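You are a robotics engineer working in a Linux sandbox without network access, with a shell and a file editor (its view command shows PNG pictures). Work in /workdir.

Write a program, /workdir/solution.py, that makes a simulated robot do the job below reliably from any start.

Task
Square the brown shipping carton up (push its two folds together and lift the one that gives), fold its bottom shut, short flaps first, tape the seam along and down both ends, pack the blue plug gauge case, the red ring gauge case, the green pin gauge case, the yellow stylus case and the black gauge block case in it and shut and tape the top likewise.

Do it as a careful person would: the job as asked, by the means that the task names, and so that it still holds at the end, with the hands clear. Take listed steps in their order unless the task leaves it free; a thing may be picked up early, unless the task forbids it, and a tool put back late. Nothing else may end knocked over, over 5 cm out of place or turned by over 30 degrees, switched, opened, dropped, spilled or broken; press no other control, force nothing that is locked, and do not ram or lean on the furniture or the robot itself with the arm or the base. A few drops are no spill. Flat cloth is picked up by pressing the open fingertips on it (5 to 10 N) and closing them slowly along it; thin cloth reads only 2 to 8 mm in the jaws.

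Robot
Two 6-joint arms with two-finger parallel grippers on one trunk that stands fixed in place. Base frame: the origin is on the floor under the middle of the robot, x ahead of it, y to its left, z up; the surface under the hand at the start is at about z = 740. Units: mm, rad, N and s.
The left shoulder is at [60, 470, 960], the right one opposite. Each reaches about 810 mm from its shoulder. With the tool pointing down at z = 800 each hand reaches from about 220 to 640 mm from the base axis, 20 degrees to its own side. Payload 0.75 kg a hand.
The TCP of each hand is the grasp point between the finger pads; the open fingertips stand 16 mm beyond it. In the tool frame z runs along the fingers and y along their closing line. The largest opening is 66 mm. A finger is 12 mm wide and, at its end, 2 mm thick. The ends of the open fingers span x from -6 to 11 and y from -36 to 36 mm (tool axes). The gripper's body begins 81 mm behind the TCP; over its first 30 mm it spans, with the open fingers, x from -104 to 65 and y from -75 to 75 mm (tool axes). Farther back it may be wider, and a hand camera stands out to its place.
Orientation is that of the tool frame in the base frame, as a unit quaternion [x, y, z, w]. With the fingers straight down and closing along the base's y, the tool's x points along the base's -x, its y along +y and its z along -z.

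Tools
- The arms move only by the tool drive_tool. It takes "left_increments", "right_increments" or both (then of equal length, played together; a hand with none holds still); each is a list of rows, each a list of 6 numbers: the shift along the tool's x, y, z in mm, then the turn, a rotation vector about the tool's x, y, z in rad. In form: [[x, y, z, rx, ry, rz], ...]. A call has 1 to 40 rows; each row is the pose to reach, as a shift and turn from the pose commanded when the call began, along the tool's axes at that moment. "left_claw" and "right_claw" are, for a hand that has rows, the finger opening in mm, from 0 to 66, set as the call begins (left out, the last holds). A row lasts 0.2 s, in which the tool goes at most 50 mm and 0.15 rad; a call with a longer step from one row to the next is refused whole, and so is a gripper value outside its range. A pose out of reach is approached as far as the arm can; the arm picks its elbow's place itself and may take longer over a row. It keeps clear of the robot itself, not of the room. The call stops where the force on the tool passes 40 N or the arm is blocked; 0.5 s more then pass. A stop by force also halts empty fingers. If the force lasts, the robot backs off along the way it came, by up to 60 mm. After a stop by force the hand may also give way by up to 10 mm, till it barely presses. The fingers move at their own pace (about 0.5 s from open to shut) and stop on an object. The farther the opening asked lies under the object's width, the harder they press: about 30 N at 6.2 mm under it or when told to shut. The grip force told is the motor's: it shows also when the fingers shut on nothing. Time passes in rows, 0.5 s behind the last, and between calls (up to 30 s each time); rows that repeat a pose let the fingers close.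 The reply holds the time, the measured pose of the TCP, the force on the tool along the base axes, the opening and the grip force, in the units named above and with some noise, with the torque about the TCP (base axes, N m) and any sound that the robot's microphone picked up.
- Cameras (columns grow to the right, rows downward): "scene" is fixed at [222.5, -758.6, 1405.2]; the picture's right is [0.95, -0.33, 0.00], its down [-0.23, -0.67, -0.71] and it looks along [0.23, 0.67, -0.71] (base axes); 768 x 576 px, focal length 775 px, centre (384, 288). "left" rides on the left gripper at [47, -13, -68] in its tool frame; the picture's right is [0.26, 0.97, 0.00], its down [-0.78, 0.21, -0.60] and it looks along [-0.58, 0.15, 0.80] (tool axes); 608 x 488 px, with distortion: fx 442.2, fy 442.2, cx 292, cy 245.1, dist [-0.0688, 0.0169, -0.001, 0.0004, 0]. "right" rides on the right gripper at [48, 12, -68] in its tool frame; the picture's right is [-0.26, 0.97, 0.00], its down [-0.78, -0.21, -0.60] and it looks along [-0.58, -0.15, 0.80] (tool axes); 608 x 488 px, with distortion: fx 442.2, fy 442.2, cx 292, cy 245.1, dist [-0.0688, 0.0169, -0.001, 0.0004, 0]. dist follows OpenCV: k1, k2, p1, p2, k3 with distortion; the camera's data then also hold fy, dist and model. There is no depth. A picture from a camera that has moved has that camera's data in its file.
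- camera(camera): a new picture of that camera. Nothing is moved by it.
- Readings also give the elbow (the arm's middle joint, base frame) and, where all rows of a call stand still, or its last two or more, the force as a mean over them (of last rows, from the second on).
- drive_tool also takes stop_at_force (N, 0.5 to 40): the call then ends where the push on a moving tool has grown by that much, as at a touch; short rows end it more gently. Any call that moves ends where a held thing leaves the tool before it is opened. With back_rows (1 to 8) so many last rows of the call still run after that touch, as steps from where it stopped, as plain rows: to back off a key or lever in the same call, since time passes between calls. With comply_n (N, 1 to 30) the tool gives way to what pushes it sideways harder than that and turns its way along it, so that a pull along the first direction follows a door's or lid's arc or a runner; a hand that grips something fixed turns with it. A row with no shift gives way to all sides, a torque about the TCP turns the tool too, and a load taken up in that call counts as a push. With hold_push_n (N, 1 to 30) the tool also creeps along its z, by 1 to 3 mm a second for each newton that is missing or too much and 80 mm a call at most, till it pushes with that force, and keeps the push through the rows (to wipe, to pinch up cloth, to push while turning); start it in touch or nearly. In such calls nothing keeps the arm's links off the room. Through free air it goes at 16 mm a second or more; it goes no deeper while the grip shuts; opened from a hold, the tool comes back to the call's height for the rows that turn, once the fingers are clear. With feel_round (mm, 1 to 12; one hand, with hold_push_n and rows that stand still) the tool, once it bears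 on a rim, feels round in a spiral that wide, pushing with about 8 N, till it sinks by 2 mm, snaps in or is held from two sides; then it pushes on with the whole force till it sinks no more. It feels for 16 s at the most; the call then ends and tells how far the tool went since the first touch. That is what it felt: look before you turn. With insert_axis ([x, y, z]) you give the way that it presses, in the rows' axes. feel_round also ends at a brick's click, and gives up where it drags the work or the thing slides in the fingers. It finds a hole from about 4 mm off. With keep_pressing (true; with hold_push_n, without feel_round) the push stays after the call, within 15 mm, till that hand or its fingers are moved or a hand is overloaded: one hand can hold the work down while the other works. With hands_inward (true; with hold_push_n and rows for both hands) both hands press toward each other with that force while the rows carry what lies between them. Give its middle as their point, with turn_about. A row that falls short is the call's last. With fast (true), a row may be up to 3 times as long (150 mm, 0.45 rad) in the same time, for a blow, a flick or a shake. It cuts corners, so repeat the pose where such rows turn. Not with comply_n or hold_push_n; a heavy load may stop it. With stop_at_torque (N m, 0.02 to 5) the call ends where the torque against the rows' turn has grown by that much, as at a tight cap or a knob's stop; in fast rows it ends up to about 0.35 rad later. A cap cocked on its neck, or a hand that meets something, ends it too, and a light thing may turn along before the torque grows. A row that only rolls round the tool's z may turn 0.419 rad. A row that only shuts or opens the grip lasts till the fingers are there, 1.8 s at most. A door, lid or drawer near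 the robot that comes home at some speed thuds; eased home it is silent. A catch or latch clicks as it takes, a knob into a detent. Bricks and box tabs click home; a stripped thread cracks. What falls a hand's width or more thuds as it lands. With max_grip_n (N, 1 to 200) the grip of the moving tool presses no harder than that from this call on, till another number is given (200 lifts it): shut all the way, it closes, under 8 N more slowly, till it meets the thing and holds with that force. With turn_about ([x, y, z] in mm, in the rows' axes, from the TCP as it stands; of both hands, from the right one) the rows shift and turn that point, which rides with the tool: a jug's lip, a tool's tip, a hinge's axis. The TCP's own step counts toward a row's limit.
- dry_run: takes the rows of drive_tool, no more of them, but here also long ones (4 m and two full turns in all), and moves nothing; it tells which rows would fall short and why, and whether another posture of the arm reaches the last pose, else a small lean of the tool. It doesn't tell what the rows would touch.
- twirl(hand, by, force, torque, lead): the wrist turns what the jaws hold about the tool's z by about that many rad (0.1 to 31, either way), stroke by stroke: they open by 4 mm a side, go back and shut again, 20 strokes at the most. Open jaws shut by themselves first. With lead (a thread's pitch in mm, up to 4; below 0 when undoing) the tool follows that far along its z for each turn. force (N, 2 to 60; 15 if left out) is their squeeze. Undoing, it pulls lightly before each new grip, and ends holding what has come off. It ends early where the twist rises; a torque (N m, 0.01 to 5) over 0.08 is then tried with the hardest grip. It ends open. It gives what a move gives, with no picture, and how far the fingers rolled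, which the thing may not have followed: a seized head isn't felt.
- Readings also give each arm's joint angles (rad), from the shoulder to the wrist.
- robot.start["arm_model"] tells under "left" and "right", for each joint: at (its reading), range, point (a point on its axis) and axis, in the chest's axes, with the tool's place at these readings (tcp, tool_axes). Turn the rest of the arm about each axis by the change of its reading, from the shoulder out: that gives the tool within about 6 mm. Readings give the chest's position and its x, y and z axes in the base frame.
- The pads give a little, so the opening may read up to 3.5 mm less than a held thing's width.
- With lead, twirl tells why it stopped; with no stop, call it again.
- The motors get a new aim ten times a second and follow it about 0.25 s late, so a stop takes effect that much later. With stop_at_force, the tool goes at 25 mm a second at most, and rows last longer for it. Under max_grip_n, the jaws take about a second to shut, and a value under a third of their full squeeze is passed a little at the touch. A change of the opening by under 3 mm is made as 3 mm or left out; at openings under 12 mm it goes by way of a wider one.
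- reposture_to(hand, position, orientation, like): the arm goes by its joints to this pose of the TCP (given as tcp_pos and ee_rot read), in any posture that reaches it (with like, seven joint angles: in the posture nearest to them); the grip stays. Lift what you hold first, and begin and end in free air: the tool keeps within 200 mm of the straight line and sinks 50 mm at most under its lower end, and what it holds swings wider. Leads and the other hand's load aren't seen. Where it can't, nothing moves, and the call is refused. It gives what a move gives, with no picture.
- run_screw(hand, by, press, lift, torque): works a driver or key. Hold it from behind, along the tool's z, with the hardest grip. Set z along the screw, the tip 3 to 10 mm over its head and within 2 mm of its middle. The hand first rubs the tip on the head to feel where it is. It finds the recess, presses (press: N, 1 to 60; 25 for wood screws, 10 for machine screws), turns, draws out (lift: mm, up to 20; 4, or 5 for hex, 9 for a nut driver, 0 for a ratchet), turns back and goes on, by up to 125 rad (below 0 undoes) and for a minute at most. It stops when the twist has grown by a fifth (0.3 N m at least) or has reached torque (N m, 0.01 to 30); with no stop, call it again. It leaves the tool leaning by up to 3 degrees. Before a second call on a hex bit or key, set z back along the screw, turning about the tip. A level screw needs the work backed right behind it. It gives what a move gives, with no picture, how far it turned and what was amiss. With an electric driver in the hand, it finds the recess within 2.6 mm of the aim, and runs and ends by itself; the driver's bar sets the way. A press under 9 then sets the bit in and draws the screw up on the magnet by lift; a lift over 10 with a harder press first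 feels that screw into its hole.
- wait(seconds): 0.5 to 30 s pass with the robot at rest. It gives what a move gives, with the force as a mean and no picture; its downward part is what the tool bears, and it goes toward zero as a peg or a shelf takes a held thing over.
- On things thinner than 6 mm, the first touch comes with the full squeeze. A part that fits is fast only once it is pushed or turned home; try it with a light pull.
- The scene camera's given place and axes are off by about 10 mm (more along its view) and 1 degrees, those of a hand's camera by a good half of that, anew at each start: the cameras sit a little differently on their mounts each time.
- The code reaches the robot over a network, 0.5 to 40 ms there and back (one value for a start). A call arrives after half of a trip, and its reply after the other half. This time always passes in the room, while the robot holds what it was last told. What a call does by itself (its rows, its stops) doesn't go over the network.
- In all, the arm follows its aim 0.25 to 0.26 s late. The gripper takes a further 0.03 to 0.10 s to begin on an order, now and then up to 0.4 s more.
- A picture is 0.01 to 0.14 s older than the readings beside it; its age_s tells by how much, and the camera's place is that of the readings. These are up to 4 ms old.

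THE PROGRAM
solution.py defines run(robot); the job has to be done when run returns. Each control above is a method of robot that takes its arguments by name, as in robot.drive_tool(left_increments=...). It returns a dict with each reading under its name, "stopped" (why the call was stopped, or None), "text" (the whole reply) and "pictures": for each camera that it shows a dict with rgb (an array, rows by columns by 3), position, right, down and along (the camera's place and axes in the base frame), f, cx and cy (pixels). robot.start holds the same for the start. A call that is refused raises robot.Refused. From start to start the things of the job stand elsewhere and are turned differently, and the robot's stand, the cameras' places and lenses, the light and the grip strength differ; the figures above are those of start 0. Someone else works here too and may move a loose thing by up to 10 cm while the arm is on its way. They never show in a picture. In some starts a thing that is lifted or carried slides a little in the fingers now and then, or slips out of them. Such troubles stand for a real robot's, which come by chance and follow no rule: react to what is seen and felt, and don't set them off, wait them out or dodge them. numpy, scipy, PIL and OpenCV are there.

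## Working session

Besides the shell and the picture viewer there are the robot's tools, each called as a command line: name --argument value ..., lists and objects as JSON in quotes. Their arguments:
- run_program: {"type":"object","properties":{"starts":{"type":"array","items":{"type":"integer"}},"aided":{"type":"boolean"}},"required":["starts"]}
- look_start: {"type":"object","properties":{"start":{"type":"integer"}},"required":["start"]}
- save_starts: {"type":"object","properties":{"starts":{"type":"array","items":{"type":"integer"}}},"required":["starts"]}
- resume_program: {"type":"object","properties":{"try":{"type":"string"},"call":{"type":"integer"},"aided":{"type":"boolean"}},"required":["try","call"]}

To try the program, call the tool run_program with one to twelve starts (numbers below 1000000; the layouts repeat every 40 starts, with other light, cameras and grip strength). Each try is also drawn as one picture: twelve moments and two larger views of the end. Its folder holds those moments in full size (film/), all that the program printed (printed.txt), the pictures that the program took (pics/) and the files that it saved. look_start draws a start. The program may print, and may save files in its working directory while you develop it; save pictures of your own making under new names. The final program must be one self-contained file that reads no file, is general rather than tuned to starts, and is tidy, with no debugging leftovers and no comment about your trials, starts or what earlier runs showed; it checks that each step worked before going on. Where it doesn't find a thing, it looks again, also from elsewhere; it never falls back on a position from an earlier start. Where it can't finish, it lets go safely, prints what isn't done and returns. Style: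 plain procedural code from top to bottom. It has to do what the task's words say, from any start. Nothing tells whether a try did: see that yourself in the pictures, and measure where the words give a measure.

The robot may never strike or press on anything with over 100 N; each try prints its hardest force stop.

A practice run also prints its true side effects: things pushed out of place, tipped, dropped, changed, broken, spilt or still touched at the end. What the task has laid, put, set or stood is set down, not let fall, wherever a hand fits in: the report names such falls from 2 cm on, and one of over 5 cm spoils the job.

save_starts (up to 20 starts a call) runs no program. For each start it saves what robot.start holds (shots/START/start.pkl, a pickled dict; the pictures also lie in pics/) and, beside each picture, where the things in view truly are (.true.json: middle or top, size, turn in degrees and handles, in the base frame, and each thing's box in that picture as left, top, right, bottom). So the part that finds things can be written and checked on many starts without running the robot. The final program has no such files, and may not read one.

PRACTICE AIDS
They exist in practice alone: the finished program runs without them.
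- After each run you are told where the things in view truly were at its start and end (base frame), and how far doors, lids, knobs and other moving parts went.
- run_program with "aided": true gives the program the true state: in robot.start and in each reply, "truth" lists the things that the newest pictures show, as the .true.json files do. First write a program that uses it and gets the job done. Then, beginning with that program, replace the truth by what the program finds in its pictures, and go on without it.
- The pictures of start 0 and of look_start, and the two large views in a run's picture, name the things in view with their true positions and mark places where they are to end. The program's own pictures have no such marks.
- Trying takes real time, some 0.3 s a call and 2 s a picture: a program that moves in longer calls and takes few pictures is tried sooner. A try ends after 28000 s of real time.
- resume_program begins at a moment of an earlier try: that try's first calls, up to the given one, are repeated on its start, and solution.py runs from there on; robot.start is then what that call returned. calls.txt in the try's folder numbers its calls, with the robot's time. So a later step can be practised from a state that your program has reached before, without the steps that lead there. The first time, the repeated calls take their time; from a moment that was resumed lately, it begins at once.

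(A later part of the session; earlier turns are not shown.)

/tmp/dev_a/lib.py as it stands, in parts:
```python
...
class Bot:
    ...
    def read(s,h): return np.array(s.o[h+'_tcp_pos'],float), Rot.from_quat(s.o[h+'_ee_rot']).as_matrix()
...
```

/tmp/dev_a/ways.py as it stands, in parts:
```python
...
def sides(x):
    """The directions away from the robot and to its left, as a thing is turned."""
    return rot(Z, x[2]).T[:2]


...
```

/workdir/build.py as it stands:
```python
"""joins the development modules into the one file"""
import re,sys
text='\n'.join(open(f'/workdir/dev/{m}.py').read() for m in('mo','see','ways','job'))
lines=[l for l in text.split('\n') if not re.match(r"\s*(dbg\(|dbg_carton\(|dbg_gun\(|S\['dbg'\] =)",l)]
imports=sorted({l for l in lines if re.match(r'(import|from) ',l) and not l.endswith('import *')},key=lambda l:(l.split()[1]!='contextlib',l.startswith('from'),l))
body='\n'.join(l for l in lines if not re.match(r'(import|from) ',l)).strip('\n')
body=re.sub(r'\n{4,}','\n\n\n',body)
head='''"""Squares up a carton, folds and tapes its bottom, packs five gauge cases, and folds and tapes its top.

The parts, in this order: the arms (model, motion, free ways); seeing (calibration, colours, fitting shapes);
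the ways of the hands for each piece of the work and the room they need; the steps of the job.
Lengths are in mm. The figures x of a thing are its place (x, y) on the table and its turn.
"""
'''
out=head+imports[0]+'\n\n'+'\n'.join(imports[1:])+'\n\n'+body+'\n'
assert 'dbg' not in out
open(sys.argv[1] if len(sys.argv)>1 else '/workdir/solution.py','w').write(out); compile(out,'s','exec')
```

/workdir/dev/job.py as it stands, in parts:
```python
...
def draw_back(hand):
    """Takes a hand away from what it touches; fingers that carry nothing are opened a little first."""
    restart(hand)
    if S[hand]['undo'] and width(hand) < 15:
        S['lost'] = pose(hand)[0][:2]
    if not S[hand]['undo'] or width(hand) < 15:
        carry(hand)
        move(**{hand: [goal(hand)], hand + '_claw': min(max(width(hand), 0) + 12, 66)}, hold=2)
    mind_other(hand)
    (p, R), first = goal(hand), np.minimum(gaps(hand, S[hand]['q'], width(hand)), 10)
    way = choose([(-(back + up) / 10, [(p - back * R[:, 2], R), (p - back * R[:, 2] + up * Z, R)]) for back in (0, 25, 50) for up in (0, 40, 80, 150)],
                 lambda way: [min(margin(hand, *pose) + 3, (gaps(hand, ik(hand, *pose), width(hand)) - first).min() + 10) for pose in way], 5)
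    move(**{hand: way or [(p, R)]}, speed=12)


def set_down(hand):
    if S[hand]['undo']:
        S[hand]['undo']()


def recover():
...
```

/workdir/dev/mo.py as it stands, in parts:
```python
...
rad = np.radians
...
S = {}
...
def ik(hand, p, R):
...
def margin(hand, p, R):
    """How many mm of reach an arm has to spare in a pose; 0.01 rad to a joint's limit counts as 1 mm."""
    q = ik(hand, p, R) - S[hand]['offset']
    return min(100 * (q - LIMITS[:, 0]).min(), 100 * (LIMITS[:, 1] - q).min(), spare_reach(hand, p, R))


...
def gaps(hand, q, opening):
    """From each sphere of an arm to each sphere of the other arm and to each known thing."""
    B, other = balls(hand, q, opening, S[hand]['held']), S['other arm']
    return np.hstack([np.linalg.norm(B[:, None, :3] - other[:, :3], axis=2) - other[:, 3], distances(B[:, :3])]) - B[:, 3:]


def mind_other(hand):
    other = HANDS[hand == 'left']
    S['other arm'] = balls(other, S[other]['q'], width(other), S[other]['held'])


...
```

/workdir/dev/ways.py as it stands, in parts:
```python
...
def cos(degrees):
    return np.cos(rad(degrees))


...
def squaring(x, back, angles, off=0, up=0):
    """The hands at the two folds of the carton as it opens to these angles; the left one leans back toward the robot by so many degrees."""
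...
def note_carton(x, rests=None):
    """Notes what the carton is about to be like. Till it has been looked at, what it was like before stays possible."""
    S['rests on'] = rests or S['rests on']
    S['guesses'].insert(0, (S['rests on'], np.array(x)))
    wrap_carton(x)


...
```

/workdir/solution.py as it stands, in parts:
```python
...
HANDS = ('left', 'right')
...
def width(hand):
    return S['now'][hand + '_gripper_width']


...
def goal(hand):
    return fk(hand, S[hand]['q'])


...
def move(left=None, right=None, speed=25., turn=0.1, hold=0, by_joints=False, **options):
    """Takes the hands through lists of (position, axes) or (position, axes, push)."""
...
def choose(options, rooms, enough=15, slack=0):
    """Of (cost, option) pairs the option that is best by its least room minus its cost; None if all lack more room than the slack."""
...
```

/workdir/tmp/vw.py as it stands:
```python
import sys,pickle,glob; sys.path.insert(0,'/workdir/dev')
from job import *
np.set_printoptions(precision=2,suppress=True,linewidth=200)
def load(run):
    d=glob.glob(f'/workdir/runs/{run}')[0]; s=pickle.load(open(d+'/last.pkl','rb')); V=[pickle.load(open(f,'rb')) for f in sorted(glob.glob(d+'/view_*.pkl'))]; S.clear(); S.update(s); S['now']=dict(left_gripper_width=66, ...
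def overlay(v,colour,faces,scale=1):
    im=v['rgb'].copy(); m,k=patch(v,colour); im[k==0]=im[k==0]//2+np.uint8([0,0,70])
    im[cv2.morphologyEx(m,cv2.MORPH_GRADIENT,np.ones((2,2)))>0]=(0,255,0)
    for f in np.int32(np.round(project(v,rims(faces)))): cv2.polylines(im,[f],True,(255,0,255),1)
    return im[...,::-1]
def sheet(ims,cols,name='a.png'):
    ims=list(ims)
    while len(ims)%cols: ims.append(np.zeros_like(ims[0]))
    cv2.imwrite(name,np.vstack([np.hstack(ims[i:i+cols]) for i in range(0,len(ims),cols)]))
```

```bash
cd /workdir && grep -n -A16 "^def note_carton" dev/*.py | head -60; grep -n -A22 "^def wrap_carton" dev/*.py; grep -n -A22 "^def squaring" dev/ways.py; cat > tmp/db.py <<'E'
from vw import *
s=pickle.load(open('/workdir/runs/077_start2043/at_58_2.pkl','rb')); S.update(s); S['now']=dict(left_gripper_width=12,right_gripper_width=66)
x=np.r_[362,-219,rad([-5,1,5,1,-4,7])]; S['guesses']=[]; note_carton(x); first=2; u=sides(x)[1]
for angle in (25, 55, 90):
    note_carton(np.r_[x[:2] + 80 * (cos(first) - cos(angle)) * u[:2], x[2], rad(angle), x[4:]])
hand='left'; p,R=squaring(x,8,[2])['left'][0][:2]; p=p+[-10,-7,0]; S[hand]['q']=ik(hand,p,R); print(p,R[:,2],margin(hand,p,R))
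mind_other(hand); names=['arm']*len(S['other arm'])+[n for n,b in S['things'].items() for _ in b]
first=np.minimum(gaps(hand,S[hand]['q'],12),10)
for back in (0,25,50):
  for up in (0,40,80,150):
    out=[]
    for pose in [(p - back * R[:, 2], R), (p - back * R[:, 2] + up * Z, R)]:
        g=gaps(hand,ik(hand,*pose),12)-first; i,j=np.unravel_index(g.argmin(),g.shape); out.append((round(margin(hand,*pose)),round(g.min()),i,names[j],round(first[i,j])))
    print(back,up,out)
E
cd tmp && python3 db.py
```

```text
dev/ways.py:260:def note_carton(x, rests=None):
dev/ways.py-261-    """Notes what the carton is about to be like. Till it has been looked at, what it was like before stays possible."""
dev/ways.py-262-    S['rests on'] = rests or S['rests on']
dev/ways.py-263-    S['guesses'].insert(0, (S['rests on'], np.array(x)))
dev/ways.py-264-    wrap_carton(x)
dev/ways.py-265-
dev/ways.py-266-
dev/ways.py-267-def note_room(leaflet, clutter):
dev/ways.py-268-    S['things'].update(table=[(np.array([500, 0, TABLE - 100]), np.eye(3), np.array([900, 1500, 100]))],
dev/ways.py-269-                       stand=[(np.array([0, 0, 783]), np.eye(3), np.array([195, 700, 50]))],
dev/ways.py-270-                       clutter=[(np.array([500, clutter - 300, TABLE]), np.eye(3), np.array([400, 300, 55]))],
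dev/ways.py-271-                       leaflet=[(np.r_[leaflet, TABLE] + [104, 0, 132], rot(Y, rad(37)), np.array([4, 350, 166]))])
dev/ways.py-272-
dev/ways.py-273-
dev/ways.py-274-def outline(x, deep, long):
dev/ways.py-275-    """Points round the foot of a rectangle with these half sizes."""
dev/ways.py-276-    return rims(block(*level(x, TABLE + 8), np.array([deep, long, 0]))[-1:], 40)[0]
dev/ways.py:254:def wrap_carton(x):
dev/ways.py-255-    S['carton'] = np.array(x)
dev/ways.py-256-    S['things']['carton'] = [(face.mean(axis=0), frame(np.cross(a, b), a), np.array([np.linalg.norm(a), np.linalg.norm(b), 5]) / 2)
dev/ways.py-257-                             for face in carton_shape(x) for a, b in [face[[1, 3]] - face[0]]]
dev/ways.py-258-
dev/ways.py-259-
dev/ways.py-260-def note_carton(x, rests=None):
dev/ways.py-261-    """Notes what the carton is about to be like. Till it has been looked at, what it was like before stays possible."""
dev/ways.py-262-    S['rests on'] = rests or S['rests on']
dev/ways.py-263-    S['guesses'].insert(0, (S['rests on'], np.array(x)))
dev/ways.py-264-    wrap_carton(x)
dev/ways.py-265-
dev/ways.py-266-
dev/ways.py-267-def note_room(leaflet, clutter):
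dev/ways.py-268-    S['things'].update(table=[(np.array([500, 0, TABLE - 100]), np.eye(3), np.array([900, 1500, 100]))],
dev/ways.py-269-                       stand=[(np.array([0, 0, 783]), np.eye(3), np.array([195, 700, 50]))],
dev/ways.py-270-                       clutter=[(np.array([500, clutter - 300, TABLE]), np.eye(3), np.array([400, 300, 55]))],
dev/ways.py-271-                       leaflet=[(np.r_[leaflet, TABLE] + [104, 0, 132], rot(Y, rad(37)), np.array([4, 350, 166]))])
dev/ways.py-272-
dev/ways.py-273-
dev/ways.py-274-def outline(x, deep, long):
dev/ways.py-275-    """Points round the foot of a rectangle with these half sizes."""
dev/ways.py-276-    return rims(block(*level(x, TABLE + 8), np.array([deep, long, 0]))[-1:], 40)[0]
26:def squaring(x, back, angles, off=0, up=0):
27-    """The hands at the two folds of the carton as it opens to these angles; the left one leans back toward the robot by so many degrees."""
28-    w, u = sides(x)
29-    front = np.r_[x[:2], TABLE + 3.5 + up] + u * 80 * np.cos(x[3])
30-    way = dict(left=[], right=[])
31-    for angle in angles:
32-        wall = Z * sin(angle) - u * cos(angle)
33-        squeeze, inward = (np.interp(angle, [3, 8, 22, 38, 50, 65, 76, 100, 120], f) * (off == 0) for f in (
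34-            [16, 18, 18, 9, 4, 3, 3, 2, 2], [0, 0, 0, 0, 4, 10, 16, 16, 9]))
35-        down = 4 * Z * (up == 0)
36-        R = rot(u, -rad(back)) @ lean(u, np.interp(angle, [45, 75], [26, 31]), -w)
37-        way['left'].append(at(front + u * (119 + off) - 1.5 * Z, R, -np.interp(angle, [65, 76], [squeeze, 0]) * u - down))
38-        way['right'].append(at(front - u * (115 + off) + wall * 163, lean(u, np.interp(angle, [20, 80], [0, 27]), -u),
39-                               squeeze * u - inward * wall, (-8, 0, 7)))
40-    return way
41-
42-
43-def tipping(x, to, angles, back=0):
44-    """The right hand at the upper long flap of the lying carton as it is stood up and carried to another place."""
45-    way = []
46-    for angle in angles:
47-        now = x[:3] + (to[:3] - x[:3]) * angle / 90
48-        w, u = sides(now)
[369.93 -20.78 756.52] [ 0.09 -0.45 -0.89] 32.94144273009859
0 0 [(33, 0, np.int64(0), 'table', 4), (33, 0, np.int64(0), 'table', 4)]
0 40 [(33, 0, np.int64(0), 'table', 4), (40, -34, np.int64(6), 'carton', 10)]
0 80 [(33, 0, np.int64(0), 'table', 4), (49, -15, np.int64(2), 'carton', 10)]
0 150 [(33, 0, np.int64(0), 'table', 4), (62, -17, np.int64(0), 'carton', 10)]
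25 0 [(34, -16, np.int64(6), 'carton', 10), (34, -16, np.int64(6), 'carton', 10)]
25 40 [(34, -16, np.int64(6), 'carton', 10), (42, -21, np.int64(6), 'carton', 10)]
25 80 [(34, -16, np.int64(6), 'carton', 10), (51, -15, np.int64(2), 'carton', 10)]
25 150 [(34, -16, np.int64(6), 'carton', 10), (68, -4, np.int64(0), 'carton', 10)]
50 0 [(37, -23, np.int64(6), 'carton', 10), (37, -23, np.int64(6), 'carton', 10)]
50 40 [(37, -23, np.int64(6), 'carton', 10), (45, -2, np.int64(2), 'carton', 10)]
50 80 [(37, -23, np.int64(6), 'carton', 10), (55, -9, np.int64(1), 'carton', 10)]
50 150 [(37, -23, np.int64(6), 'carton', 10), (73, 20, np.int64(0), 'carton', 10)]
```

```bash
cd /workdir && python3 - <<'E'
p='dev/job.py'; s=open(p).read()
old=s[s.index("    (p, R), first = goal(hand), np.minimum(gaps(hand, S[hand]['q'], width(hand)), 10)\n"):s.index("def set_down(hand):")]
new='''    (p, R), first = goal(hand), np.minimum(gaps(hand, S[hand]['q'], width(hand)), 10)
    ways = [(-(back + up) / 10, [(p - back * R[:, 2], R), (p - back * R[:, 2] + up * Z, R)])
            for back in (0, 25, 50) for up in (0, 40, 80, 150) if back or up]

    def rooms(way):
        return [min(10 * (margin(hand, *pose) + 3), (gaps(hand, ik(hand, *pose), width(hand)) - first).min() + 10) for pose in way]

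    move(**{hand: choose(ways, rooms, 5) or first.min() < 10 and choose(ways, rooms, 5, 20) or [(p, R)]}, speed=12)


'''
open(p,'w').write(s.replace(old,new))
E
cat >> tmp/db.py <<'E'
import job
job.restart=lambda h:None
job.move=lambda **k: print({a:[w[0] for w in v] if a in HANDS else v for a,v in k.items()})
job.draw_back('left')
E
cd tmp && python3 db.py | tail -2; cd .. && python3 build.py && cp solution.py old/solution_078.py && rm -rf old/dev_078 && cp -r dev old/dev_078 && python3 -c "import ast;ast.parse(open('solution.py').read())" && tail -45 solution.py
```

```text
{'left': [array([369.93, -20.78, 756.52])], 'left_claw': 24, 'hold': 2}
{'left': [array([367.77,  -9.59, 778.77]), array([367.77,  -9.59, 928.77])], 'speed': 12}

    move(**{hand: choose(ways, rooms, 5) or first.min() < 10 and choose(ways, rooms, 5, 20) or [(p, R)]}, speed=12)


def set_down(hand):
    if S[hand]['undo']:
        S[hand]['undo']()


def recover():
    """After a step went wrong: frees the hands, sets down what they hold, and looks how the carton is."""
    for action in (draw_back, set_down, draw_back, park):
        for hand in HANDS[::-1]:
            with suppress(Exception):
                action(hand)
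    if 'carton' in S:
        with suppress(Exception):
            locate()


def attempt(step, *arguments):
    for S['tries'] in range(7):
        try:
            if len(S.get('guesses', [])) > 1:
                locate()
            step(*arguments)
            return True
        except Exception as trouble:
            print(f'Trouble while trying to {step.__doc__.format(*arguments)}: {trouble}')
            recover()
    return False


STEPS = [(survey,), (gun_aside,), (square,), (stand_up,), (fold,), (tape_up,), (turn_over,), (spread,), (make_room,),
         *[(pack, colour) for colour in CASES], (fold,), (tape_up,), (gun_back,)]


def run(robot):
    begin(robot)
    steps = list(STEPS)
    while steps and attempt(*steps[0]):
        steps.pop(0)
    if not attempt(finish):
        steps.append((finish,))
    print('Not done: ' + '; '.join(step.__doc__.format(*arguments) for step, *arguments in steps) if steps else 'The carton is packed and taped.')
```

run_program --starts '[3007,3049,3093,3135,3177,3218,3260,3301,3342,3383,3424,3466]'

```text
start 3007: the program ran to its end; ended at 1790 s after 766 calls; force stops 0; side effects: rp carton front top is still touched; picture: runs/078_start3007/film.png
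truly, at the start (base frame, mm): brown shipping carton middle [500.0, -200.0, 742.0], turned -80.0 degrees; blue plug gauge case middle [583.0, 113.0, 758.0], turned -85.0 degrees; brown shipping carton inside top [456.0, -208.0, 823.0], turned -80.0 degrees; red ring gauge case middle [610.0, 29.0, 759.0], turned -85.0 degrees; green pin gauge case middle [449.0, 16.0, 760.0], turned -85.0 degrees; yellow stylus case middle [457.0, 102.0, 757.0], turned -85.0 degrees; black gauge block case middle [529.0, 22.0, 758.0], turned -85.0 degrees; brown shipping carton front bottom flap middle [410.0, -216.0, 742.0], turned to 0.0 degrees (shut 90.0, open 0.0); brown shipping carton left bottom flap middle [407.0, -181.0, 748.0], turned to 0.0 degrees (shut 90.0, open 0.0); brown shipping carton back bottom flap middle [439.0, -374.0, 751.0], turned to 0.0 degrees (shut 90.0, open 0.0); brown shipping carton left wall middle [493.0, -165.0, 748.0], turned to 2.0 degrees (shut 90.0, open 0.0); grey outgoing tray middle [525.0, 62.0, 748.0], turned -85.0 degrees; brown shipping carton back wall middle [529.0, -357.0, 751.0], turned to 178.0 degrees (shut 90.0, open 0.0); brown shipping carton left top flap middle [579.0, -150.0, 748.0], turned to 0.0 degrees (shut 90.0, open 0.0); brown shipping carton front top flap middle [590.0, -183.0, 742.0], turned to 0.0 degrees (shut 90.0, open 0.0); brown shipping carton back top flap middle [619.0, -341.0, 751.0], turned to 0.0 degrees (shut 90.0, open 0.0)
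truly, at the end (base frame, mm): brown shipping carton middle [520.0, -325.0, 940.0], turned -140.0 degrees; blue plug gauge case middle [583.0, 113.0, 758.0], turned -85.0 degrees; brown shipping carton inside top [457.0, -262.0, 968.0], turned -140.0 degrees; red ring gauge case middle [610.0, 29.0, 759.0], turned -85.0 degrees; green pin gauge case middle [449.0, 16.0, 760.0], turned -85.0 degrees; yellow stylus case middle [457.0, 102.0, 757.0], turned -85.0 degrees; black gauge block case middle [529.0, 22.0, 758.0], turned -85.0 degrees; brown shipping carton front top flap middle [555.0, -392.0, 989.0], turned to -19.2 degrees (shut 90.0, open 0.0); brown shipping carton left top flap middle [581.0, -284.0, 1088.0], turned to -0.2 degrees (shut 90.0, open 0.0); brown shipping carton left wall middle [554.0, -224.0, 1031.0], turned to 87.6 degrees (shut 90.0, open 0.0); brown shipping carton back top flap middle [440.0, -326.0, 1116.0], turned to -10.0 degrees (shut 90.0, open 0.0); brown shipping carton right top flap middle [410.0, -427.0, 1018.0], turned to 0.4 degrees (shut 90.0, open 0.0); brown shipping carton front bottom flap middle [479.0, -273.0, 934.0], turned to 87.1 degrees (shut 90.0, open 0.0); brown shipping carton left bottom flap middle [510.0, -217.0, 987.0], turned to 89.6 degrees (shut 90.0, open 0.0); brown shipping carton back wall middle [416.0, -266.0, 1052.0], turned to 92.4 degrees (shut 90.0, open 0.0); brown shipping carton back bottom flap middle [423.0, -243.0, 987.0], turned to 82.9 degrees (shut 90.0, open 0.0)
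truly, parts that move: brown shipping carton front bottom flap turns from 90 (shut) to 0 (open) degrees: 0 at the start, 0 to 90.3 on the way, 87.1 at the end; brown shipping carton left bottom flap turns from 90 (shut) to 0 (open) degrees: 0 at the start, 0 to 148 on the way, 89.6 at the end; brown shipping carton back bottom flap turns from 90 (shut) to 0 (open) degrees: 0 at the start, -13.1 to 90.5 on the way, 82.9 at the end; brown shipping carton left wall turns from 90 (shut) to 0 (open) degrees: 2 at the start, 2 to 135 on the way, 87.6 at the end; brown shipping carton back wall turns from 90 (shut) to 0 (open) degrees: 178 at the start, 45 to 178 on the way, 92.4 at the end; brown shipping carton left top flap turns from 90 (shut) to 0 (open) degrees: 0 at the start, -0.7 to 8 on the way, -0.2 at the end; brown shipping carton front top flap turns from 90 (shut) to 0 (open) degrees: 0 at the start, -32.9 to 1.5 on the way, -19.2 at the end; brown shipping carton back top flap turns from 90 (shut) to 0 (open) degrees: 0 at the start, -27 to 1.8 on the way, -10 at the end
Trouble while trying to bend the long top flaps outward: the carton is not to be seen
Trouble while trying to bend the long top flaps outward: the carton is not to be seen
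Trouble while trying to bend the long top flaps outward: the carton is not to be seen
Trouble while trying to bend the long top flaps outward: the carton is not to be seen
Trouble while trying to bend the long top flaps outward: the carton is not to be seen
Trouble while trying to bend the long top flaps outward: the carton is not to be seen
Trouble while trying to bend the long top flaps outward: the carton is not to be seen
Trouble while trying to take the hands clear: the carton is not to be seen
Trouble while trying to take the hands clear: the carton is not to be seen
Trouble while trying to take the hands clear: the carton is not to be seen
Trouble while trying to take the hands clear: the carton is not to be seen
Trouble while trying to take the hands clear: the carton is not to be seen
Trouble while trying to take the hands clear: the carton is not to be seen
Trouble while trying to take the hands clear: the carton is not to be seen
Not done: bend the long top flaps outward; draw the carton aside; pack the blue case; pack the red case; pack the green case; pack the yellow case; pack the black case; fold the flaps in; tape the seam; put the tape gun back; take the hands clear

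start 3049: the program ran to its end; ended at 1392 s after 532 calls; force stops 0; side effects: none; picture: runs/078_start3049/film.png
truly, at the start (base frame, mm): brown shipping carton middle [478.0, -90.0, 742.0], turned -110.0 degrees; blue plug gauge case middle [356.0, 278.0, 758.0], turned -4.0 degrees; brown shipping carton inside top [436.0, -74.0, 823.0], turned -110.0 degrees; red ring gauge case middle [443.0, 292.0, 759.0], turned -4.0 degrees; green pin gauge case middle [433.0, 131.0, 760.0], turned -4.0 degrees; yellow stylus case middle [348.0, 151.0, 757.0], turned -4.0 degrees; black gauge block case middle [438.0, 210.0, 758.0], turned -4.0 degrees; grey outgoing tray middle [398.0, 213.0, 748.0], turned -4.0 degrees; brown shipping carton front bottom flap middle [392.0, -58.0, 742.0], turned to 0.0 degrees (shut 90.0, open 0.0); brown shipping carton left bottom flap middle [407.0, -27.0, 748.0], turned to 0.0 degrees (shut 90.0, open 0.0); brown shipping carton back bottom flap middle [337.0, -209.0, 751.0], turned to 0.0 degrees (shut 90.0, open 0.0); brown shipping carton right bottom flap middle [329.0, -243.0, 745.0], turned to -0.0 degrees (shut 90.0, open 0.0); brown shipping carton left wall middle [490.0, -57.0, 748.0], turned to 2.0 degrees (shut 90.0, open 0.0); brown shipping carton back wall middle [423.0, -240.0, 751.0], turned to 178.0 degrees (shut 90.0, open 0.0); brown shipping carton right wall middle [411.0, -273.0, 745.0], turned to 2.0 degrees (shut 90.0, open 0.0); brown shipping carton left top flap middle [572.0, -86.0, 748.0], turned to 0.0 degrees (shut 90.0, open 0.0)
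truly, at the end (base frame, mm): brown shipping carton middle [465.0, -155.0, 792.0], turned -90.0 degrees; yellow polishing cloth middle [451.0, -683.0, 759.0], its own corners [[395.0, -685.0, 741.0], [450.0, -765.0, 741.0], [501.0, -762.0, 745.0], [440.0, -544.0, 741.0]], 27% lying open; grey outgoing tray middle [398.0, 213.0, 748.0], turned -4.0 degrees; red tape gun middle [546.0, -436.0, 769.0], turned -5.0 degrees; brown shipping carton right wall middle [383.0, -273.0, 792.0], turned to 88.4 degrees (shut 90.0, open 0.0)
truly, parts that move: brown shipping carton front bottom flap turns from 90 (shut) to 0 (open) degrees: 0 at the start, 0 to 90.5 on the way, 90 at the end; brown shipping carton left bottom flap turns from 90 (shut) to 0 (open) degrees: 0 at the start, 0 to 152.1 on the way, 89.7 at the end; brown shipping carton back bottom flap turns from 90 (shut) to 0 (open) degrees: 0 at the start, -13.1 to 90.5 on the way, 90 at the end; brown shipping carton right bottom flap turns from 90 (shut) to 0 (open) degrees: -0 at the start, -0.1 to 158.9 on the way, 89.7 at the end; brown shipping carton left wall turns from 90 (shut) to 0 (open) degrees: 2 at the start, 2 to 135 on the way, 88.4 at the end; brown shipping carton back wall turns from 90 (shut) to 0 (open) degrees: 178 at the start, 45 to 178 on the way, 91.6 at the end; brown shipping carton right wall turns from 90 (shut) to 0 (open) degrees: 2 at the start, 2 to 135 on the way, 88.4 at the end; brown shipping carton left top flap turns from 90 (shut) to 0 (open) degrees: 0 at the start, 0 to 158.5 on the way, 96.7 at the end
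Trouble while trying to pack the red case: stopped in row 5 (left hand): the held thing left the tool; the commanded pose is now the measured one
The carton is packed and taped.

start 3093: the program ran to its end; ended at 1353 s after 493 calls; force stops 0; side effects: none; picture: runs/078_start3093/film.png
truly, at the start (base frame, mm): brown shipping carton middle [488.0, -206.0, 742.0], turned -120.0 degrees; blue plug gauge case middle [549.0, 111.0, 758.0], turned -92.0 degrees; brown shipping carton inside top [450.0, -184.0, 823.0], turned -120.0 degrees; red ring gauge case middle [566.0, 24.0, 759.0], turned -92.0 degrees; green pin gauge case middle [404.0, 30.0, 760.0], turned -92.0 degrees; yellow stylus case middle [422.0, 115.0, 757.0], turned -92.0 degrees; black gauge block case middle [484.0, 27.0, 758.0], turned -92.0 degrees; brown shipping carton back bottom flap middle [329.0, -299.0, 751.0], turned to 0.0 degrees (shut 90.0, open 0.0); brown shipping carton back wall middle [409.0, -345.0, 751.0], turned to 178.0 degrees (shut 90.0, open 0.0); brown shipping carton front bottom flap middle [409.0, -160.0, 742.0], turned to 0.0 degrees (shut 90.0, open 0.0); grey outgoing tray middle [485.0, 67.0, 748.0], turned -92.0 degrees; brown shipping carton left bottom flap middle [430.0, -132.0, 748.0], turned to 0.0 degrees (shut 90.0, open 0.0); brown shipping carton left wall middle [506.0, -176.0, 748.0], turned to 2.0 degrees (shut 90.0, open 0.0); brown shipping carton back top flap middle [488.0, -390.0, 751.0], turned to 0.0 degrees (shut 90.0, open 0.0); brown shipping carton front top flap middle [568.0, -252.0, 742.0], turned to 0.0 degrees (shut 90.0, open 0.0); brown shipping carton left top flap middle [582.0, -219.0, 748.0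], turned to 0.0 degrees (shut 90.0, open 0.0)
truly, at the end (base frame, mm): brown shipping carton middle [463.0, -170.0, 792.0], turned -92.0 degrees; red tape gun middle [542.0, -579.0, 769.0], turned 4.0 degrees; yellow polishing cloth middle [450.0, -833.0, 759.0], its own corners [[395.0, -835.0, 741.0], [450.0, -915.0, 741.0], [501.0, -912.0, 745.0], [439.0, -694.0, 741.0]], 27% lying open; brown shipping carton right wall middle [377.0, -286.0, 792.0], turned to 87.9 degrees (shut 90.0, open 0.0); brown shipping carton right top flap middle [377.0, -246.0, 834.0], turned to 97.3 degrees (shut 90.0, open 0.0)
truly, parts that move: brown shipping carton back bottom flap turns from 90 (shut) to 0 (open) degrees: 0 at the start, -13.4 to 90.5 on the way, 90 at the end; brown shipping carton back wall turns from 90 (shut) to 0 (open) degrees: 178 at the start, 45 to 178 on the way, 92.1 at the end; brown shipping carton front bottom flap turns from 90 (shut) to 0 (open) degrees: 0 at the start, -0.1 to 90.4 on the way, 90 at the end; brown shipping carton left bottom flap turns from 90 (shut) to 0 (open) degrees: 0 at the start, 0 to 151.9 on the way, 89.7 at the end; brown shipping carton left wall turns from 90 (shut) to 0 (open) degrees: 2 at the start, 2 to 135 on the way, 87.9 at the end; brown shipping carton back top flap turns from 90 (shut) to 0 (open) degrees: 0 at the start, -28.5 to 90.5 on the way, 90.5 at the end; brown shipping carton front top flap turns from 90 (shut) to 0 (open) degrees: 0 at the start, -33.5 to 90.4 on the way, 90.2 at the end; brown shipping carton left top flap turns from 90 (shut) to 0 (open) degrees: 0 at the start, -0.4 to 153.2 on the way, 93.5 at the end
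The carton is packed and taped.

start 3135: the program ran to its end; ended at 1282 s after 472 calls; force stops 0; side effects: none; picture: runs/078_start3135/film.png
truly, at the start (base frame, mm): brown shipping carton middle [429.0, -239.0, 742.0], turned -101.0 degrees; blue plug gauge case middle [420.0, 14.0, 758.0], turned -178.0 degrees; brown shipping carton inside top [385.0, -230.0, 823.0], turned -101.0 degrees; red ring gauge case middle [334.0, -10.0, 759.0], turned -178.0 degrees; green pin gauge case middle [328.0, 152.0, 760.0], turned -178.0 degrees; yellow stylus case middle [414.0, 141.0, 757.0], turned -178.0 degrees; black gauge block case middle [331.0, 72.0, 758.0], turned -178.0 degrees; brown shipping carton back wall middle [398.0, -396.0, 751.0], turned to 178.0 degrees (shut 90.0, open 0.0); brown shipping carton back top flap middle [488.0, -413.0, 751.0], turned to 0.0 degrees (shut 90.0, open 0.0); brown shipping carton back bottom flap middle [309.0, -378.0, 751.0], turned to 0.0 degrees (shut 90.0, open 0.0); brown shipping carton right bottom flap middle [306.0, -414.0, 745.0], turned to -0.0 degrees (shut 90.0, open 0.0); brown shipping carton front top flap middle [518.0, -256.0, 742.0], turned to 0.0 degrees (shut 90.0, open 0.0); brown shipping carton left wall middle [435.0, -204.0, 748.0], turned to 2.0 degrees (shut 90.0, open 0.0); brown shipping carton left top flap middle [521.0, -221.0, 748.0], turned to 0.0 degrees (shut 90.0, open 0.0); brown shipping carton front bottom flap middle [339.0, -221.0, 742.0], turned to 0.0 degrees (shut 90.0, open 0.0); brown shipping carton left bottom flap middle [349.0, -188.0, 748.0], turned to 0.0 degrees (shut 90.0, open 0.0)
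truly, at the end (base frame, mm): brown shipping carton middle [451.0, -208.0, 792.0], turned -90.0 degrees; red tape gun middle [440.0, -612.0, 769.0], turned -3.0 degrees; yellow polishing cloth middle [400.0, -832.0, 758.0], its own corners [[345.0, -835.0, 741.0], [400.0, -915.0, 741.0], [457.0, -909.0, 741.0], [380.0, -702.0, 741.0]], 28% lying open; brown shipping carton right wall middle [370.0, -328.0, 792.0], turned to 87.8 degrees (shut 90.0, open 0.0); brown shipping carton right top flap middle [369.0, -288.0, 834.0], turned to 97.1 degrees (shut 90.0, open 0.0); grey outgoing tray middle [371.0, 74.0, 748.0], turned -178.0 degrees
truly, parts that move: brown shipping carton back wall turns from 90 (shut) to 0 (open) degrees: 178 at the start, 45 to 178 on the way, 92.2 at the end; brown shipping carton back top flap turns from 90 (shut) to 0 (open) degrees: 0 at the start, -29.8 to 90.5 on the way, 90.5 at the end; brown shipping carton back bottom flap turns from 90 (shut) to 0 (open) degrees: 0 at the start, -13.5 to 90.5 on the way, 90 at the end; brown shipping carton right bottom flap turns from 90 (shut) to 0 (open) degrees: -0 at the start, -0 to 159.7 on the way, 89.7 at the end; brown shipping carton front top flap turns from 90 (shut) to 0 (open) degrees: 0 at the start, -34.8 to 90.4 on the way, 90.1 at the end; brown shipping carton left wall turns from 90 (shut) to 0 (open) degrees: 2 at the start, 2 to 135 on the way, 87.8 at the end; brown shipping carton left top flap turns from 90 (shut) to 0 (open) degrees: 0 at the start, -0.1 to 148.2 on the way, 91.8 at the end; brown shipping carton front bottom flap turns from 90 (shut) to 0 (open) degrees: 0 at the start, 0 to 90.4 on the way, 90 at the end
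Trouble while trying to turn the carton over: the carton is not to be seen
The carton is packed and taped.

start 3177: the program ran to its end; ended at 1336 s after 503 calls; force stops 0; side effects: none; picture: runs/078_start3177/film.png
truly, at the start (base frame, mm): brown shipping carton middle [380.0, -134.0, 742.0], turned -84.0 degrees; blue plug gauge case middle [437.0, 154.0, 758.0], turned -86.0 degrees; brown shipping carton inside top [336.0, -138.0, 823.0], turned -84.0 degrees; red ring gauge case middle [462.0, 69.0, 759.0], turned -86.0 degrees; green pin gauge case middle [300.0, 59.0, 760.0], turned -86.0 degrees; yellow stylus case middle [310.0, 146.0, 757.0], turned -86.0 degrees; black gauge block case middle [380.0, 64.0, 758.0], turned -86.0 degrees; brown shipping carton left wall middle [377.0, -99.0, 748.0], turned to 2.0 degrees (shut 90.0, open 0.0); brown shipping carton back wall middle [396.0, -293.0, 751.0], turned to 178.0 degrees (shut 90.0, open 0.0); brown shipping carton front bottom flap middle [289.0, -143.0, 742.0], turned to 0.0 degrees (shut 90.0, open 0.0); brown shipping carton left bottom flap middle [290.0, -108.0, 748.0], turned to 0.0 degrees (shut 90.0, open 0.0); brown shipping carton front top flap middle [471.0, -125.0, 742.0], turned to 0.0 degrees (shut 90.0, open 0.0); brown shipping carton left top flap middle [464.0, -90.0, 748.0], turned to 0.0 degrees (shut 90.0, open 0.0); brown shipping carton back bottom flap middle [305.0, -302.0, 751.0], turned to 0.0 degrees (shut 90.0, open 0.0); brown shipping carton back top flap middle [487.0, -284.0, 751.0], turned to 0.0 degrees (shut 90.0, open 0.0); brown shipping carton right wall middle [400.0, -328.0, 745.0], turned to 2.0 degrees (shut 90.0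, open 0.0)
truly, at the end (base frame, mm): brown shipping carton middle [474.0, -165.0, 792.0], turned -90.0 degrees; red tape gun middle [388.0, -510.0, 769.0], turned -3.0 degrees; yellow polishing cloth middle [350.0, -783.0, 759.0], its own corners [[295.0, -785.0, 741.0], [350.0, -865.0, 741.0], [401.0, -862.0, 745.0], [339.0, -644.0, 741.0]], 27% lying open; grey outgoing tray middle [378.0, 104.0, 748.0], turned -86.0 degrees; brown shipping carton right wall middle [391.0, -284.0, 792.0], turned to 88.2 degrees (shut 90.0, open 0.0); brown shipping carton right top flap middle [390.0, -243.0, 835.0], turned to 96.2 degrees (shut 90.0, open 0.0)
truly, parts that move: brown shipping carton left wall turns from 90 (shut) to 0 (open) degrees: 2 at the start, 2 to 135 on the way, 88.2 at the end; brown shipping carton back wall turns from 90 (shut) to 0 (open) degrees: 178 at the start, 45 to 178 on the way, 91.8 at the end; brown shipping carton front bottom flap turns from 90 (shut) to 0 (open) degrees: 0 at the start, 0 to 90.5 on the way, 90 at the end; brown shipping carton left bottom flap turns from 90 (shut) to 0 (open) degrees: 0 at the start, 0 to 155 on the way, 89.7 at the end; brown shipping carton front top flap turns from 90 (shut) to 0 (open) degrees: 0 at the start, -32.1 to 90.4 on the way, 90.2 at the end; brown shipping carton left top flap turns from 90 (shut) to 0 (open) degrees: 0 at the start, 0 to 152.9 on the way, 93.4 at the end; brown shipping carton back bottom flap turns from 90 (shut) to 0 (open) degrees: 0 at the start, -12.3 to 90.5 on the way, 90 at the end; brown shipping carton back top flap turns from 90 (shut) to 0 (open) degrees: 0 at the start, -29.9 to 90.5 on the way, 90.5 at the end
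Trouble while trying to pack the black case: stopped in row 6 (right hand): the held thing left the tool; the commanded pose is now the measured one
The carton is packed and taped.

start 3218: the program ran to its end; ended at 1579 s after 743 calls; force stops 0; side effects: none; picture: runs/078_start3218/film.png
truly, at the start (base frame, mm): brown shipping carton middle [476.0, -214.0, 742.0], turned -102.0 degrees; blue plug gauge case middle [545.0, 94.0, 758.0], turned -96.0 degrees; brown shipping carton inside top [433.0, -205.0, 823.0], turned -102.0 degrees; red ring gauge case middle [556.0, 6.0, 759.0], turned -96.0 degrees; green pin gauge case middle [394.0, 23.0, 760.0], turned -96.0 degrees; yellow stylus case middle [418.0, 107.0, 757.0], turned -96.0 degrees; black gauge block case middle [474.0, 15.0, 758.0], turned -96.0 degrees; brown shipping carton front bottom flap middle [387.0, -195.0, 742.0], turned to 0.0 degrees (shut 90.0, open 0.0); brown shipping carton left bottom flap middle [398.0, -161.0, 748.0], turned to 0.0 degrees (shut 90.0, open 0.0); brown shipping carton back bottom flap middle [354.0, -351.0, 751.0], turned to 0.0 degrees (shut 90.0, open 0.0); brown shipping carton left wall middle [484.0, -180.0, 748.0], turned to 2.0 degrees (shut 90.0, open 0.0); brown shipping carton right bottom flap middle [350.0, -386.0, 745.0], turned to -0.0 degrees (shut 90.0, open 0.0); brown shipping carton back wall middle [443.0, -370.0, 751.0], turned to 178.0 degrees (shut 90.0, open 0.0); brown shipping carton right wall middle [436.0, -405.0, 745.0], turned to 2.0 degrees (shut 90.0, open 0.0); brown shipping carton left top flap middle [569.0, -198.0, 748.0], turned to 0.0 degrees (shut 90.0, open 0.0); brown shipping carton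 front top flap middle [566.0, -233.0, 742.0], turned to 0.0 degrees (shut 90.0, open 0.0)
truly, at the end (base frame, mm): brown shipping carton middle [464.0, -169.0, 792.0], turned -88.0 degrees; red ring gauge case middle [566.0, 63.0, 759.0], turned -92.0 degrees; green pin gauge case middle [395.0, 23.0, 760.0], turned -96.0 degrees; black gauge block case middle [475.0, 14.0, 758.0], turned -96.0 degrees; red tape gun middle [503.0, -638.0, 769.0], turned 6.0 degrees; brown shipping carton right top flap middle [388.0, -290.0, 880.0], turned to 1.4 degrees (shut 90.0, open 0.0); yellow polishing cloth middle [451.0, -833.0, 759.0], its own corners [[395.0, -835.0, 741.0], [450.0, -915.0, 741.0], [501.0, -912.0, 745.0], [440.0, -694.0, 741.0]], 27% lying open; brown shipping carton right wall middle [387.0, -291.0, 792.0], turned to 88.3 degrees (shut 90.0, open 0.0)
truly, parts that move: brown shipping carton front bottom flap turns from 90 (shut) to 0 (open) degrees: 0 at the start, -0.5 to 90.4 on the way, 90.3 at the end; brown shipping carton left bottom flap turns from 90 (shut) to 0 (open) degrees: 0 at the start, 0 to 151.3 on the way, 90 at the end; brown shipping carton back bottom flap turns from 90 (shut) to 0 (open) degrees: 0 at the start, -13.7 to 90.5 on the way, 90 at the end; brown shipping carton left wall turns from 90 (shut) to 0 (open) degrees: 2 at the start, 2 to 135 on the way, 88.3 at the end; brown shipping carton right bottom flap turns from 90 (shut) to 0 (open) degrees: -0 at the start, -0 to 160.6 on the way, 90 at the end; brown shipping carton back wall turns from 90 (shut) to 0 (open) degrees: 178 at the start, 45 to 178 on the way, 91.7 at the end; brown shipping carton right wall turns from 90 (shut) to 0 (open) degrees: 2 at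 the start, 2 to 135 on the way, 88.3 at the end; brown shipping carton left top flap turns from 90 (shut) to 0 (open) degrees: 0 at the start, 0 to 0.1 on the way, 0.1 at the end
Trouble while trying to pack the red case: the right hand has no room at the red case
Trouble while trying to pack the red case: the right hand has no room at the red case
Trouble while trying to pack the red case: the right hand has no room at the red case
Trouble while trying to pack the red case: the right hand has no room at the red case
Trouble while trying to pack the red case: the right hand has no room at the red case
Trouble while trying to pack the red case: the right hand has no room at the red case
Trouble while trying to pack the red case: the right hand has no room at the red case
Not done: pack the red case; pack the green case; pack the yellow case; pack the black case; fold the flaps in; tape the seam; put the tape gun back

start 3260: the program ran to its end; ended at 1249 s after 451 calls; force stops 0; side effects: none; picture: runs/078_start3260/film.png
truly, at the start (base frame, mm): brown shipping carton middle [453.0, -208.0, 742.0], turned -97.0 degrees; blue plug gauge case middle [482.0, 97.0, 758.0], turned -90.0 degrees; brown shipping carton inside top [409.0, -203.0, 823.0], turned -97.0 degrees; red ring gauge case middle [501.0, 11.0, 759.0], turned -90.0 degrees; green pin gauge case middle [339.0, 12.0, 760.0], turned -90.0 degrees; yellow stylus case middle [355.0, 98.0, 757.0], turned -90.0 degrees; black gauge block case middle [419.0, 11.0, 758.0], turned -90.0 degrees; brown shipping carton back wall middle [435.0, -367.0, 751.0], turned to 178.0 degrees (shut 90.0, open 0.0); brown shipping carton back bottom flap middle [344.0, -357.0, 751.0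], turned to 0.0 degrees (shut 90.0, open 0.0); brown shipping carton front bottom flap middle [362.0, -198.0, 742.0], turned to 0.0 degrees (shut 90.0, open 0.0); brown shipping carton left wall middle [457.0, -174.0, 748.0], turned to 2.0 degrees (shut 90.0, open 0.0); brown shipping carton left bottom flap middle [370.0, -164.0, 748.0], turned to 0.0 degrees (shut 90.0, open 0.0); brown shipping carton back top flap middle [526.0, -378.0, 751.0], turned to 0.0 degrees (shut 90.0, open 0.0); brown shipping carton front top flap middle [544.0, -219.0, 742.0], turned to 0.0 degrees (shut 90.0, open 0.0); brown shipping carton left top flap middle [544.0, -184.0, 748.0], turned to 0.0 degrees (shut 90.0, open 0.0); red tape gun middle [403.0, -552.0, 769.0], turned -2.0 degrees
truly, at the end (base frame, mm): brown shipping carton middle [474.0, -198.0, 792.0], turned -91.0 degrees; red tape gun middle [402.0, -554.0, 769.0], turned -2.0 degrees; yellow polishing cloth middle [400.0, -833.0, 759.0], its own corners [[345.0, -835.0, 741.0], [400.0, -915.0, 741.0], [451.0, -912.0, 745.0], [389.0, -694.0, 741.0]], 27% lying open; brown shipping carton right wall middle [390.0, -315.0, 792.0], turned to 88.2 degrees (shut 90.0, open 0.0); brown shipping carton right top flap middle [390.0, -275.0, 834.0], turned to 97.0 degrees (shut 90.0, open 0.0)
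truly, parts that move: brown shipping carton back wall turns from 90 (shut) to 0 (open) degrees: 178 at the start, 45 to 178 on the way, 91.8 at the end; brown shipping carton back bottom flap turns from 90 (shut) to 0 (open) degrees: 0 at the start, -12.8 to 90.5 on the way, 90 at the end; brown shipping carton front bottom flap turns from 90 (shut) to 0 (open) degrees: 0 at the start, 0 to 90.4 on the way, 90 at the end; brown shipping carton left wall turns from 90 (shut) to 0 (open) degrees: 2 at the start, 2 to 135 on the way, 88.2 at the end; brown shipping carton left bottom flap turns from 90 (shut) to 0 (open) degrees: 0 at the start, 0 to 150.2 on the way, 89.7 at the end; brown shipping carton back top flap turns from 90 (shut) to 0 (open) degrees: 0 at the start, -27.8 to 90.5 on the way, 90.5 at the end; brown shipping carton front top flap turns from 90 (shut) to 0 (open) degrees: 0 at the start, -35.9 to 90.4 on the way, 90.1 at the end; brown shipping carton left top flap turns from 90 (shut) to 0 (open) degrees: 0 at the start, -0.1 to 151.5 on the way, 92.7 at the end
The carton is packed and taped.

start 3301: the program ran to its end; ended at 1237 s after 440 calls; force stops 0; side effects: none; picture: runs/078_start3301/film.png
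truly, at the start (base frame, mm): brown shipping carton middle [354.0, -210.0, 742.0], turned -82.0 degrees; blue plug gauge case middle [412.0, 132.0, 758.0], turned -77.0 degrees; brown shipping carton inside top [309.0, -216.0, 823.0], turned -82.0 degrees; red ring gauge case middle [451.0, 52.0, 759.0], turned -77.0 degrees; green pin gauge case middle [293.0, 16.0, 760.0], turned -77.0 degrees; yellow stylus case middle [288.0, 103.0, 757.0], turned -77.0 degrees; black gauge block case middle [371.0, 34.0, 758.0], turned -77.0 degrees; grey outgoing tray middle [362.0, 73.0, 748.0], turned -77.0 degrees; brown shipping carton left wall middle [349.0, -176.0, 748.0], turned to 2.0 degrees (shut 90.0, open 0.0); brown shipping carton left bottom flap middle [262.0, -188.0, 748.0], turned to 0.0 degrees (shut 90.0, open 0.0); brown shipping carton left top flap middle [435.0, -164.0, 748.0], turned to 0.0 degrees (shut 90.0, open 0.0); brown shipping carton front bottom flap middle [263.0, -223.0, 742.0], turned to 0.0 degrees (shut 90.0, open 0.0); brown shipping carton front top flap middle [444.0, -198.0, 742.0], turned to 0.0 degrees (shut 90.0, open 0.0); brown shipping carton back wall middle [375.0, -369.0, 751.0], turned to 178.0 degrees (shut 90.0, open 0.0); brown shipping carton back bottom flap middle [285.0, -381.0, 751.0], turned to 0.0 degrees (shut 90.0, open 0.0); brown shipping carton back top flap middle [466.0, -356.0, 751.0], turned to 0.0 degrees (shut 90.0, open 0.0)
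truly, at the end (base frame, mm): brown shipping carton middle [466.0, -175.0, 792.0], turned -90.0 degrees; red tape gun middle [448.0, -598.0, 769.0], turned 2.0 degrees; yellow polishing cloth middle [350.0, -833.0, 759.0], its own corners [[295.0, -835.0, 741.0], [350.0, -915.0, 741.0], [401.0, -912.0, 745.0], [339.0, -694.0, 741.0]], 27% lying open; brown shipping carton right wall middle [383.0, -292.0, 792.0], turned to 89.4 degrees (shut 90.0, open 0.0); brown shipping carton right top flap middle [383.0, -252.0, 832.0], turned to 100.3 degrees (shut 90.0, open 0.0); grey outgoing tray middle [362.0, 73.0, 748.0], turned -77.0 degrees
truly, parts that move: brown shipping carton left wall turns from 90 (shut) to 0 (open) degrees: 2 at the start, 2 to 135 on the way, 89.4 at the end; brown shipping carton left bottom flap turns from 90 (shut) to 0 (open) degrees: 0 at the start, 0 to 151.9 on the way, 89.7 at the end; brown shipping carton left top flap turns from 90 (shut) to 0 (open) degrees: 0 at the start, 0 to 138.9 on the way, 95.9 at the end; brown shipping carton front bottom flap turns from 90 (shut) to 0 (open) degrees: 0 at the start, 0 to 90.6 on the way, 90 at the end; brown shipping carton front top flap turns from 90 (shut) to 0 (open) degrees: 0 at the start, -34.1 to 90.7 on the way, 90.4 at the end; brown shipping carton back wall turns from 90 (shut) to 0 (open) degrees: 178 at the start, 45 to 178 on the way, 90.6 at the end; brown shipping carton back bottom flap turns from 90 (shut) to 0 (open) degrees: 0 at the start, -12.9 to 90.6 on the way, 90 at the end; brown shipping carton back top flap turns from 90 (shut) to 0 (open) degrees: 0 at the start, -29.2 to 90.8 on the way, 90.7 at the end
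The carton is packed and taped.

start 3342: the program ran to its end; ended at 1383 s after 497 calls; force stops 0; side effects: none; picture: runs/078_start3342/film.png
truly, at the start (base frame, mm): brown shipping carton middle [456.0, -132.0, 742.0], turned -72.0 degrees; blue plug gauge case middle [499.0, 233.0, 758.0], turned -4.0 degrees; brown shipping carton inside top [414.0, -146.0, 823.0], turned -72.0 degrees; red ring gauge case middle [586.0, 247.0, 759.0], turned -4.0 degrees; green pin gauge case middle [576.0, 86.0, 760.0], turned -4.0 degrees; yellow stylus case middle [491.0, 106.0, 757.0], turned -4.0 degrees; black gauge block case middle [581.0, 165.0, 758.0], turned -4.0 degrees; grey outgoing tray middle [541.0, 168.0, 748.0], turned -4.0 degrees; brown shipping carton left bottom flap middle [362.0, -126.0, 748.0], turned to 0.0 degrees (shut 90.0, open 0.0); brown shipping carton front bottom flap middle [370.0, -160.0, 742.0], turned to 0.0 degrees (shut 90.0, open 0.0); brown shipping carton left wall middle [445.0, -98.0, 748.0], turned to 2.0 degrees (shut 90.0, open 0.0); brown shipping carton left top flap middle [528.0, -71.0, 748.0], turned to 0.0 degrees (shut 90.0, open 0.0); brown shipping carton front top flap middle [543.0, -103.0, 742.0], turned to 0.0 degrees (shut 90.0, open 0.0); brown shipping carton back bottom flap middle [420.0, -312.0, 751.0], turned to 0.0 degrees (shut 90.0, open 0.0); brown shipping carton back wall middle [507.0, -283.0, 751.0], turned to 178.0 degrees (shut 90.0, open 0.0); brown shipping carton right bottom flap middle [435.0, -344.0, 745.0], turned to -0.0 degrees (shut 90.0, open 0.0)
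truly, at the end (base frame, mm): brown shipping carton middle [460.0, -149.0, 792.0], turned -88.0 degrees; yellow polishing cloth middle [451.0, -733.0, 759.0], its own corners [[395.0, -735.0, 741.0], [450.0, -815.0, 741.0], [501.0, -812.0, 745.0], [440.0, -594.0, 741.0]], 27% lying open; red tape gun middle [494.0, -476.0, 769.0], turned 14.0 degrees; brown shipping carton right wall middle [382.0, -271.0, 792.0], turned to 88.3 degrees (shut 90.0, open 0.0)
truly, parts that move: brown shipping carton left bottom flap turns from 90 (shut) to 0 (open) degrees: 0 at the start, 0 to 153.5 on the way, 89.7 at the end; brown shipping carton front bottom flap turns from 90 (shut) to 0 (open) degrees: 0 at the start, -1.4 to 90.5 on the way, 90 at the end; brown shipping carton left wall turns from 90 (shut) to 0 (open) degrees: 2 at the start, 2 to 135 on the way, 88.3 at the end; brown shipping carton left top flap turns from 90 (shut) to 0 (open) degrees: 0 at the start, 0 to 156.5 on the way, 95.4 at the end; brown shipping carton front top flap turns from 90 (shut) to 0 (open) degrees: 0 at the start, -32.8 to 90.5 on the way, 90.2 at the end; brown shipping carton back bottom flap turns from 90 (shut) to 0 (open) degrees: 0 at the start, -13.1 to 90.5 on the way, 90 at the end; brown shipping carton back wall turns from 90 (shut) to 0 (open) degrees: 178 at the start, 45 to 178 on the way, 91.7 at the end; brown shipping carton right bottom flap turns from 90 (shut) to 0 (open) degrees: -0 at the start, -0 to 158.5 on the way, 89.7 at the end
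Trouble while trying to pack the green case: the green case has been moved
The carton is packed and taped.

start 3383: the program ran to its end; ended at 1754 s after 734 calls; force stops 0; side effects: rp carton front top is still touched; picture: runs/078_start3383/film.png
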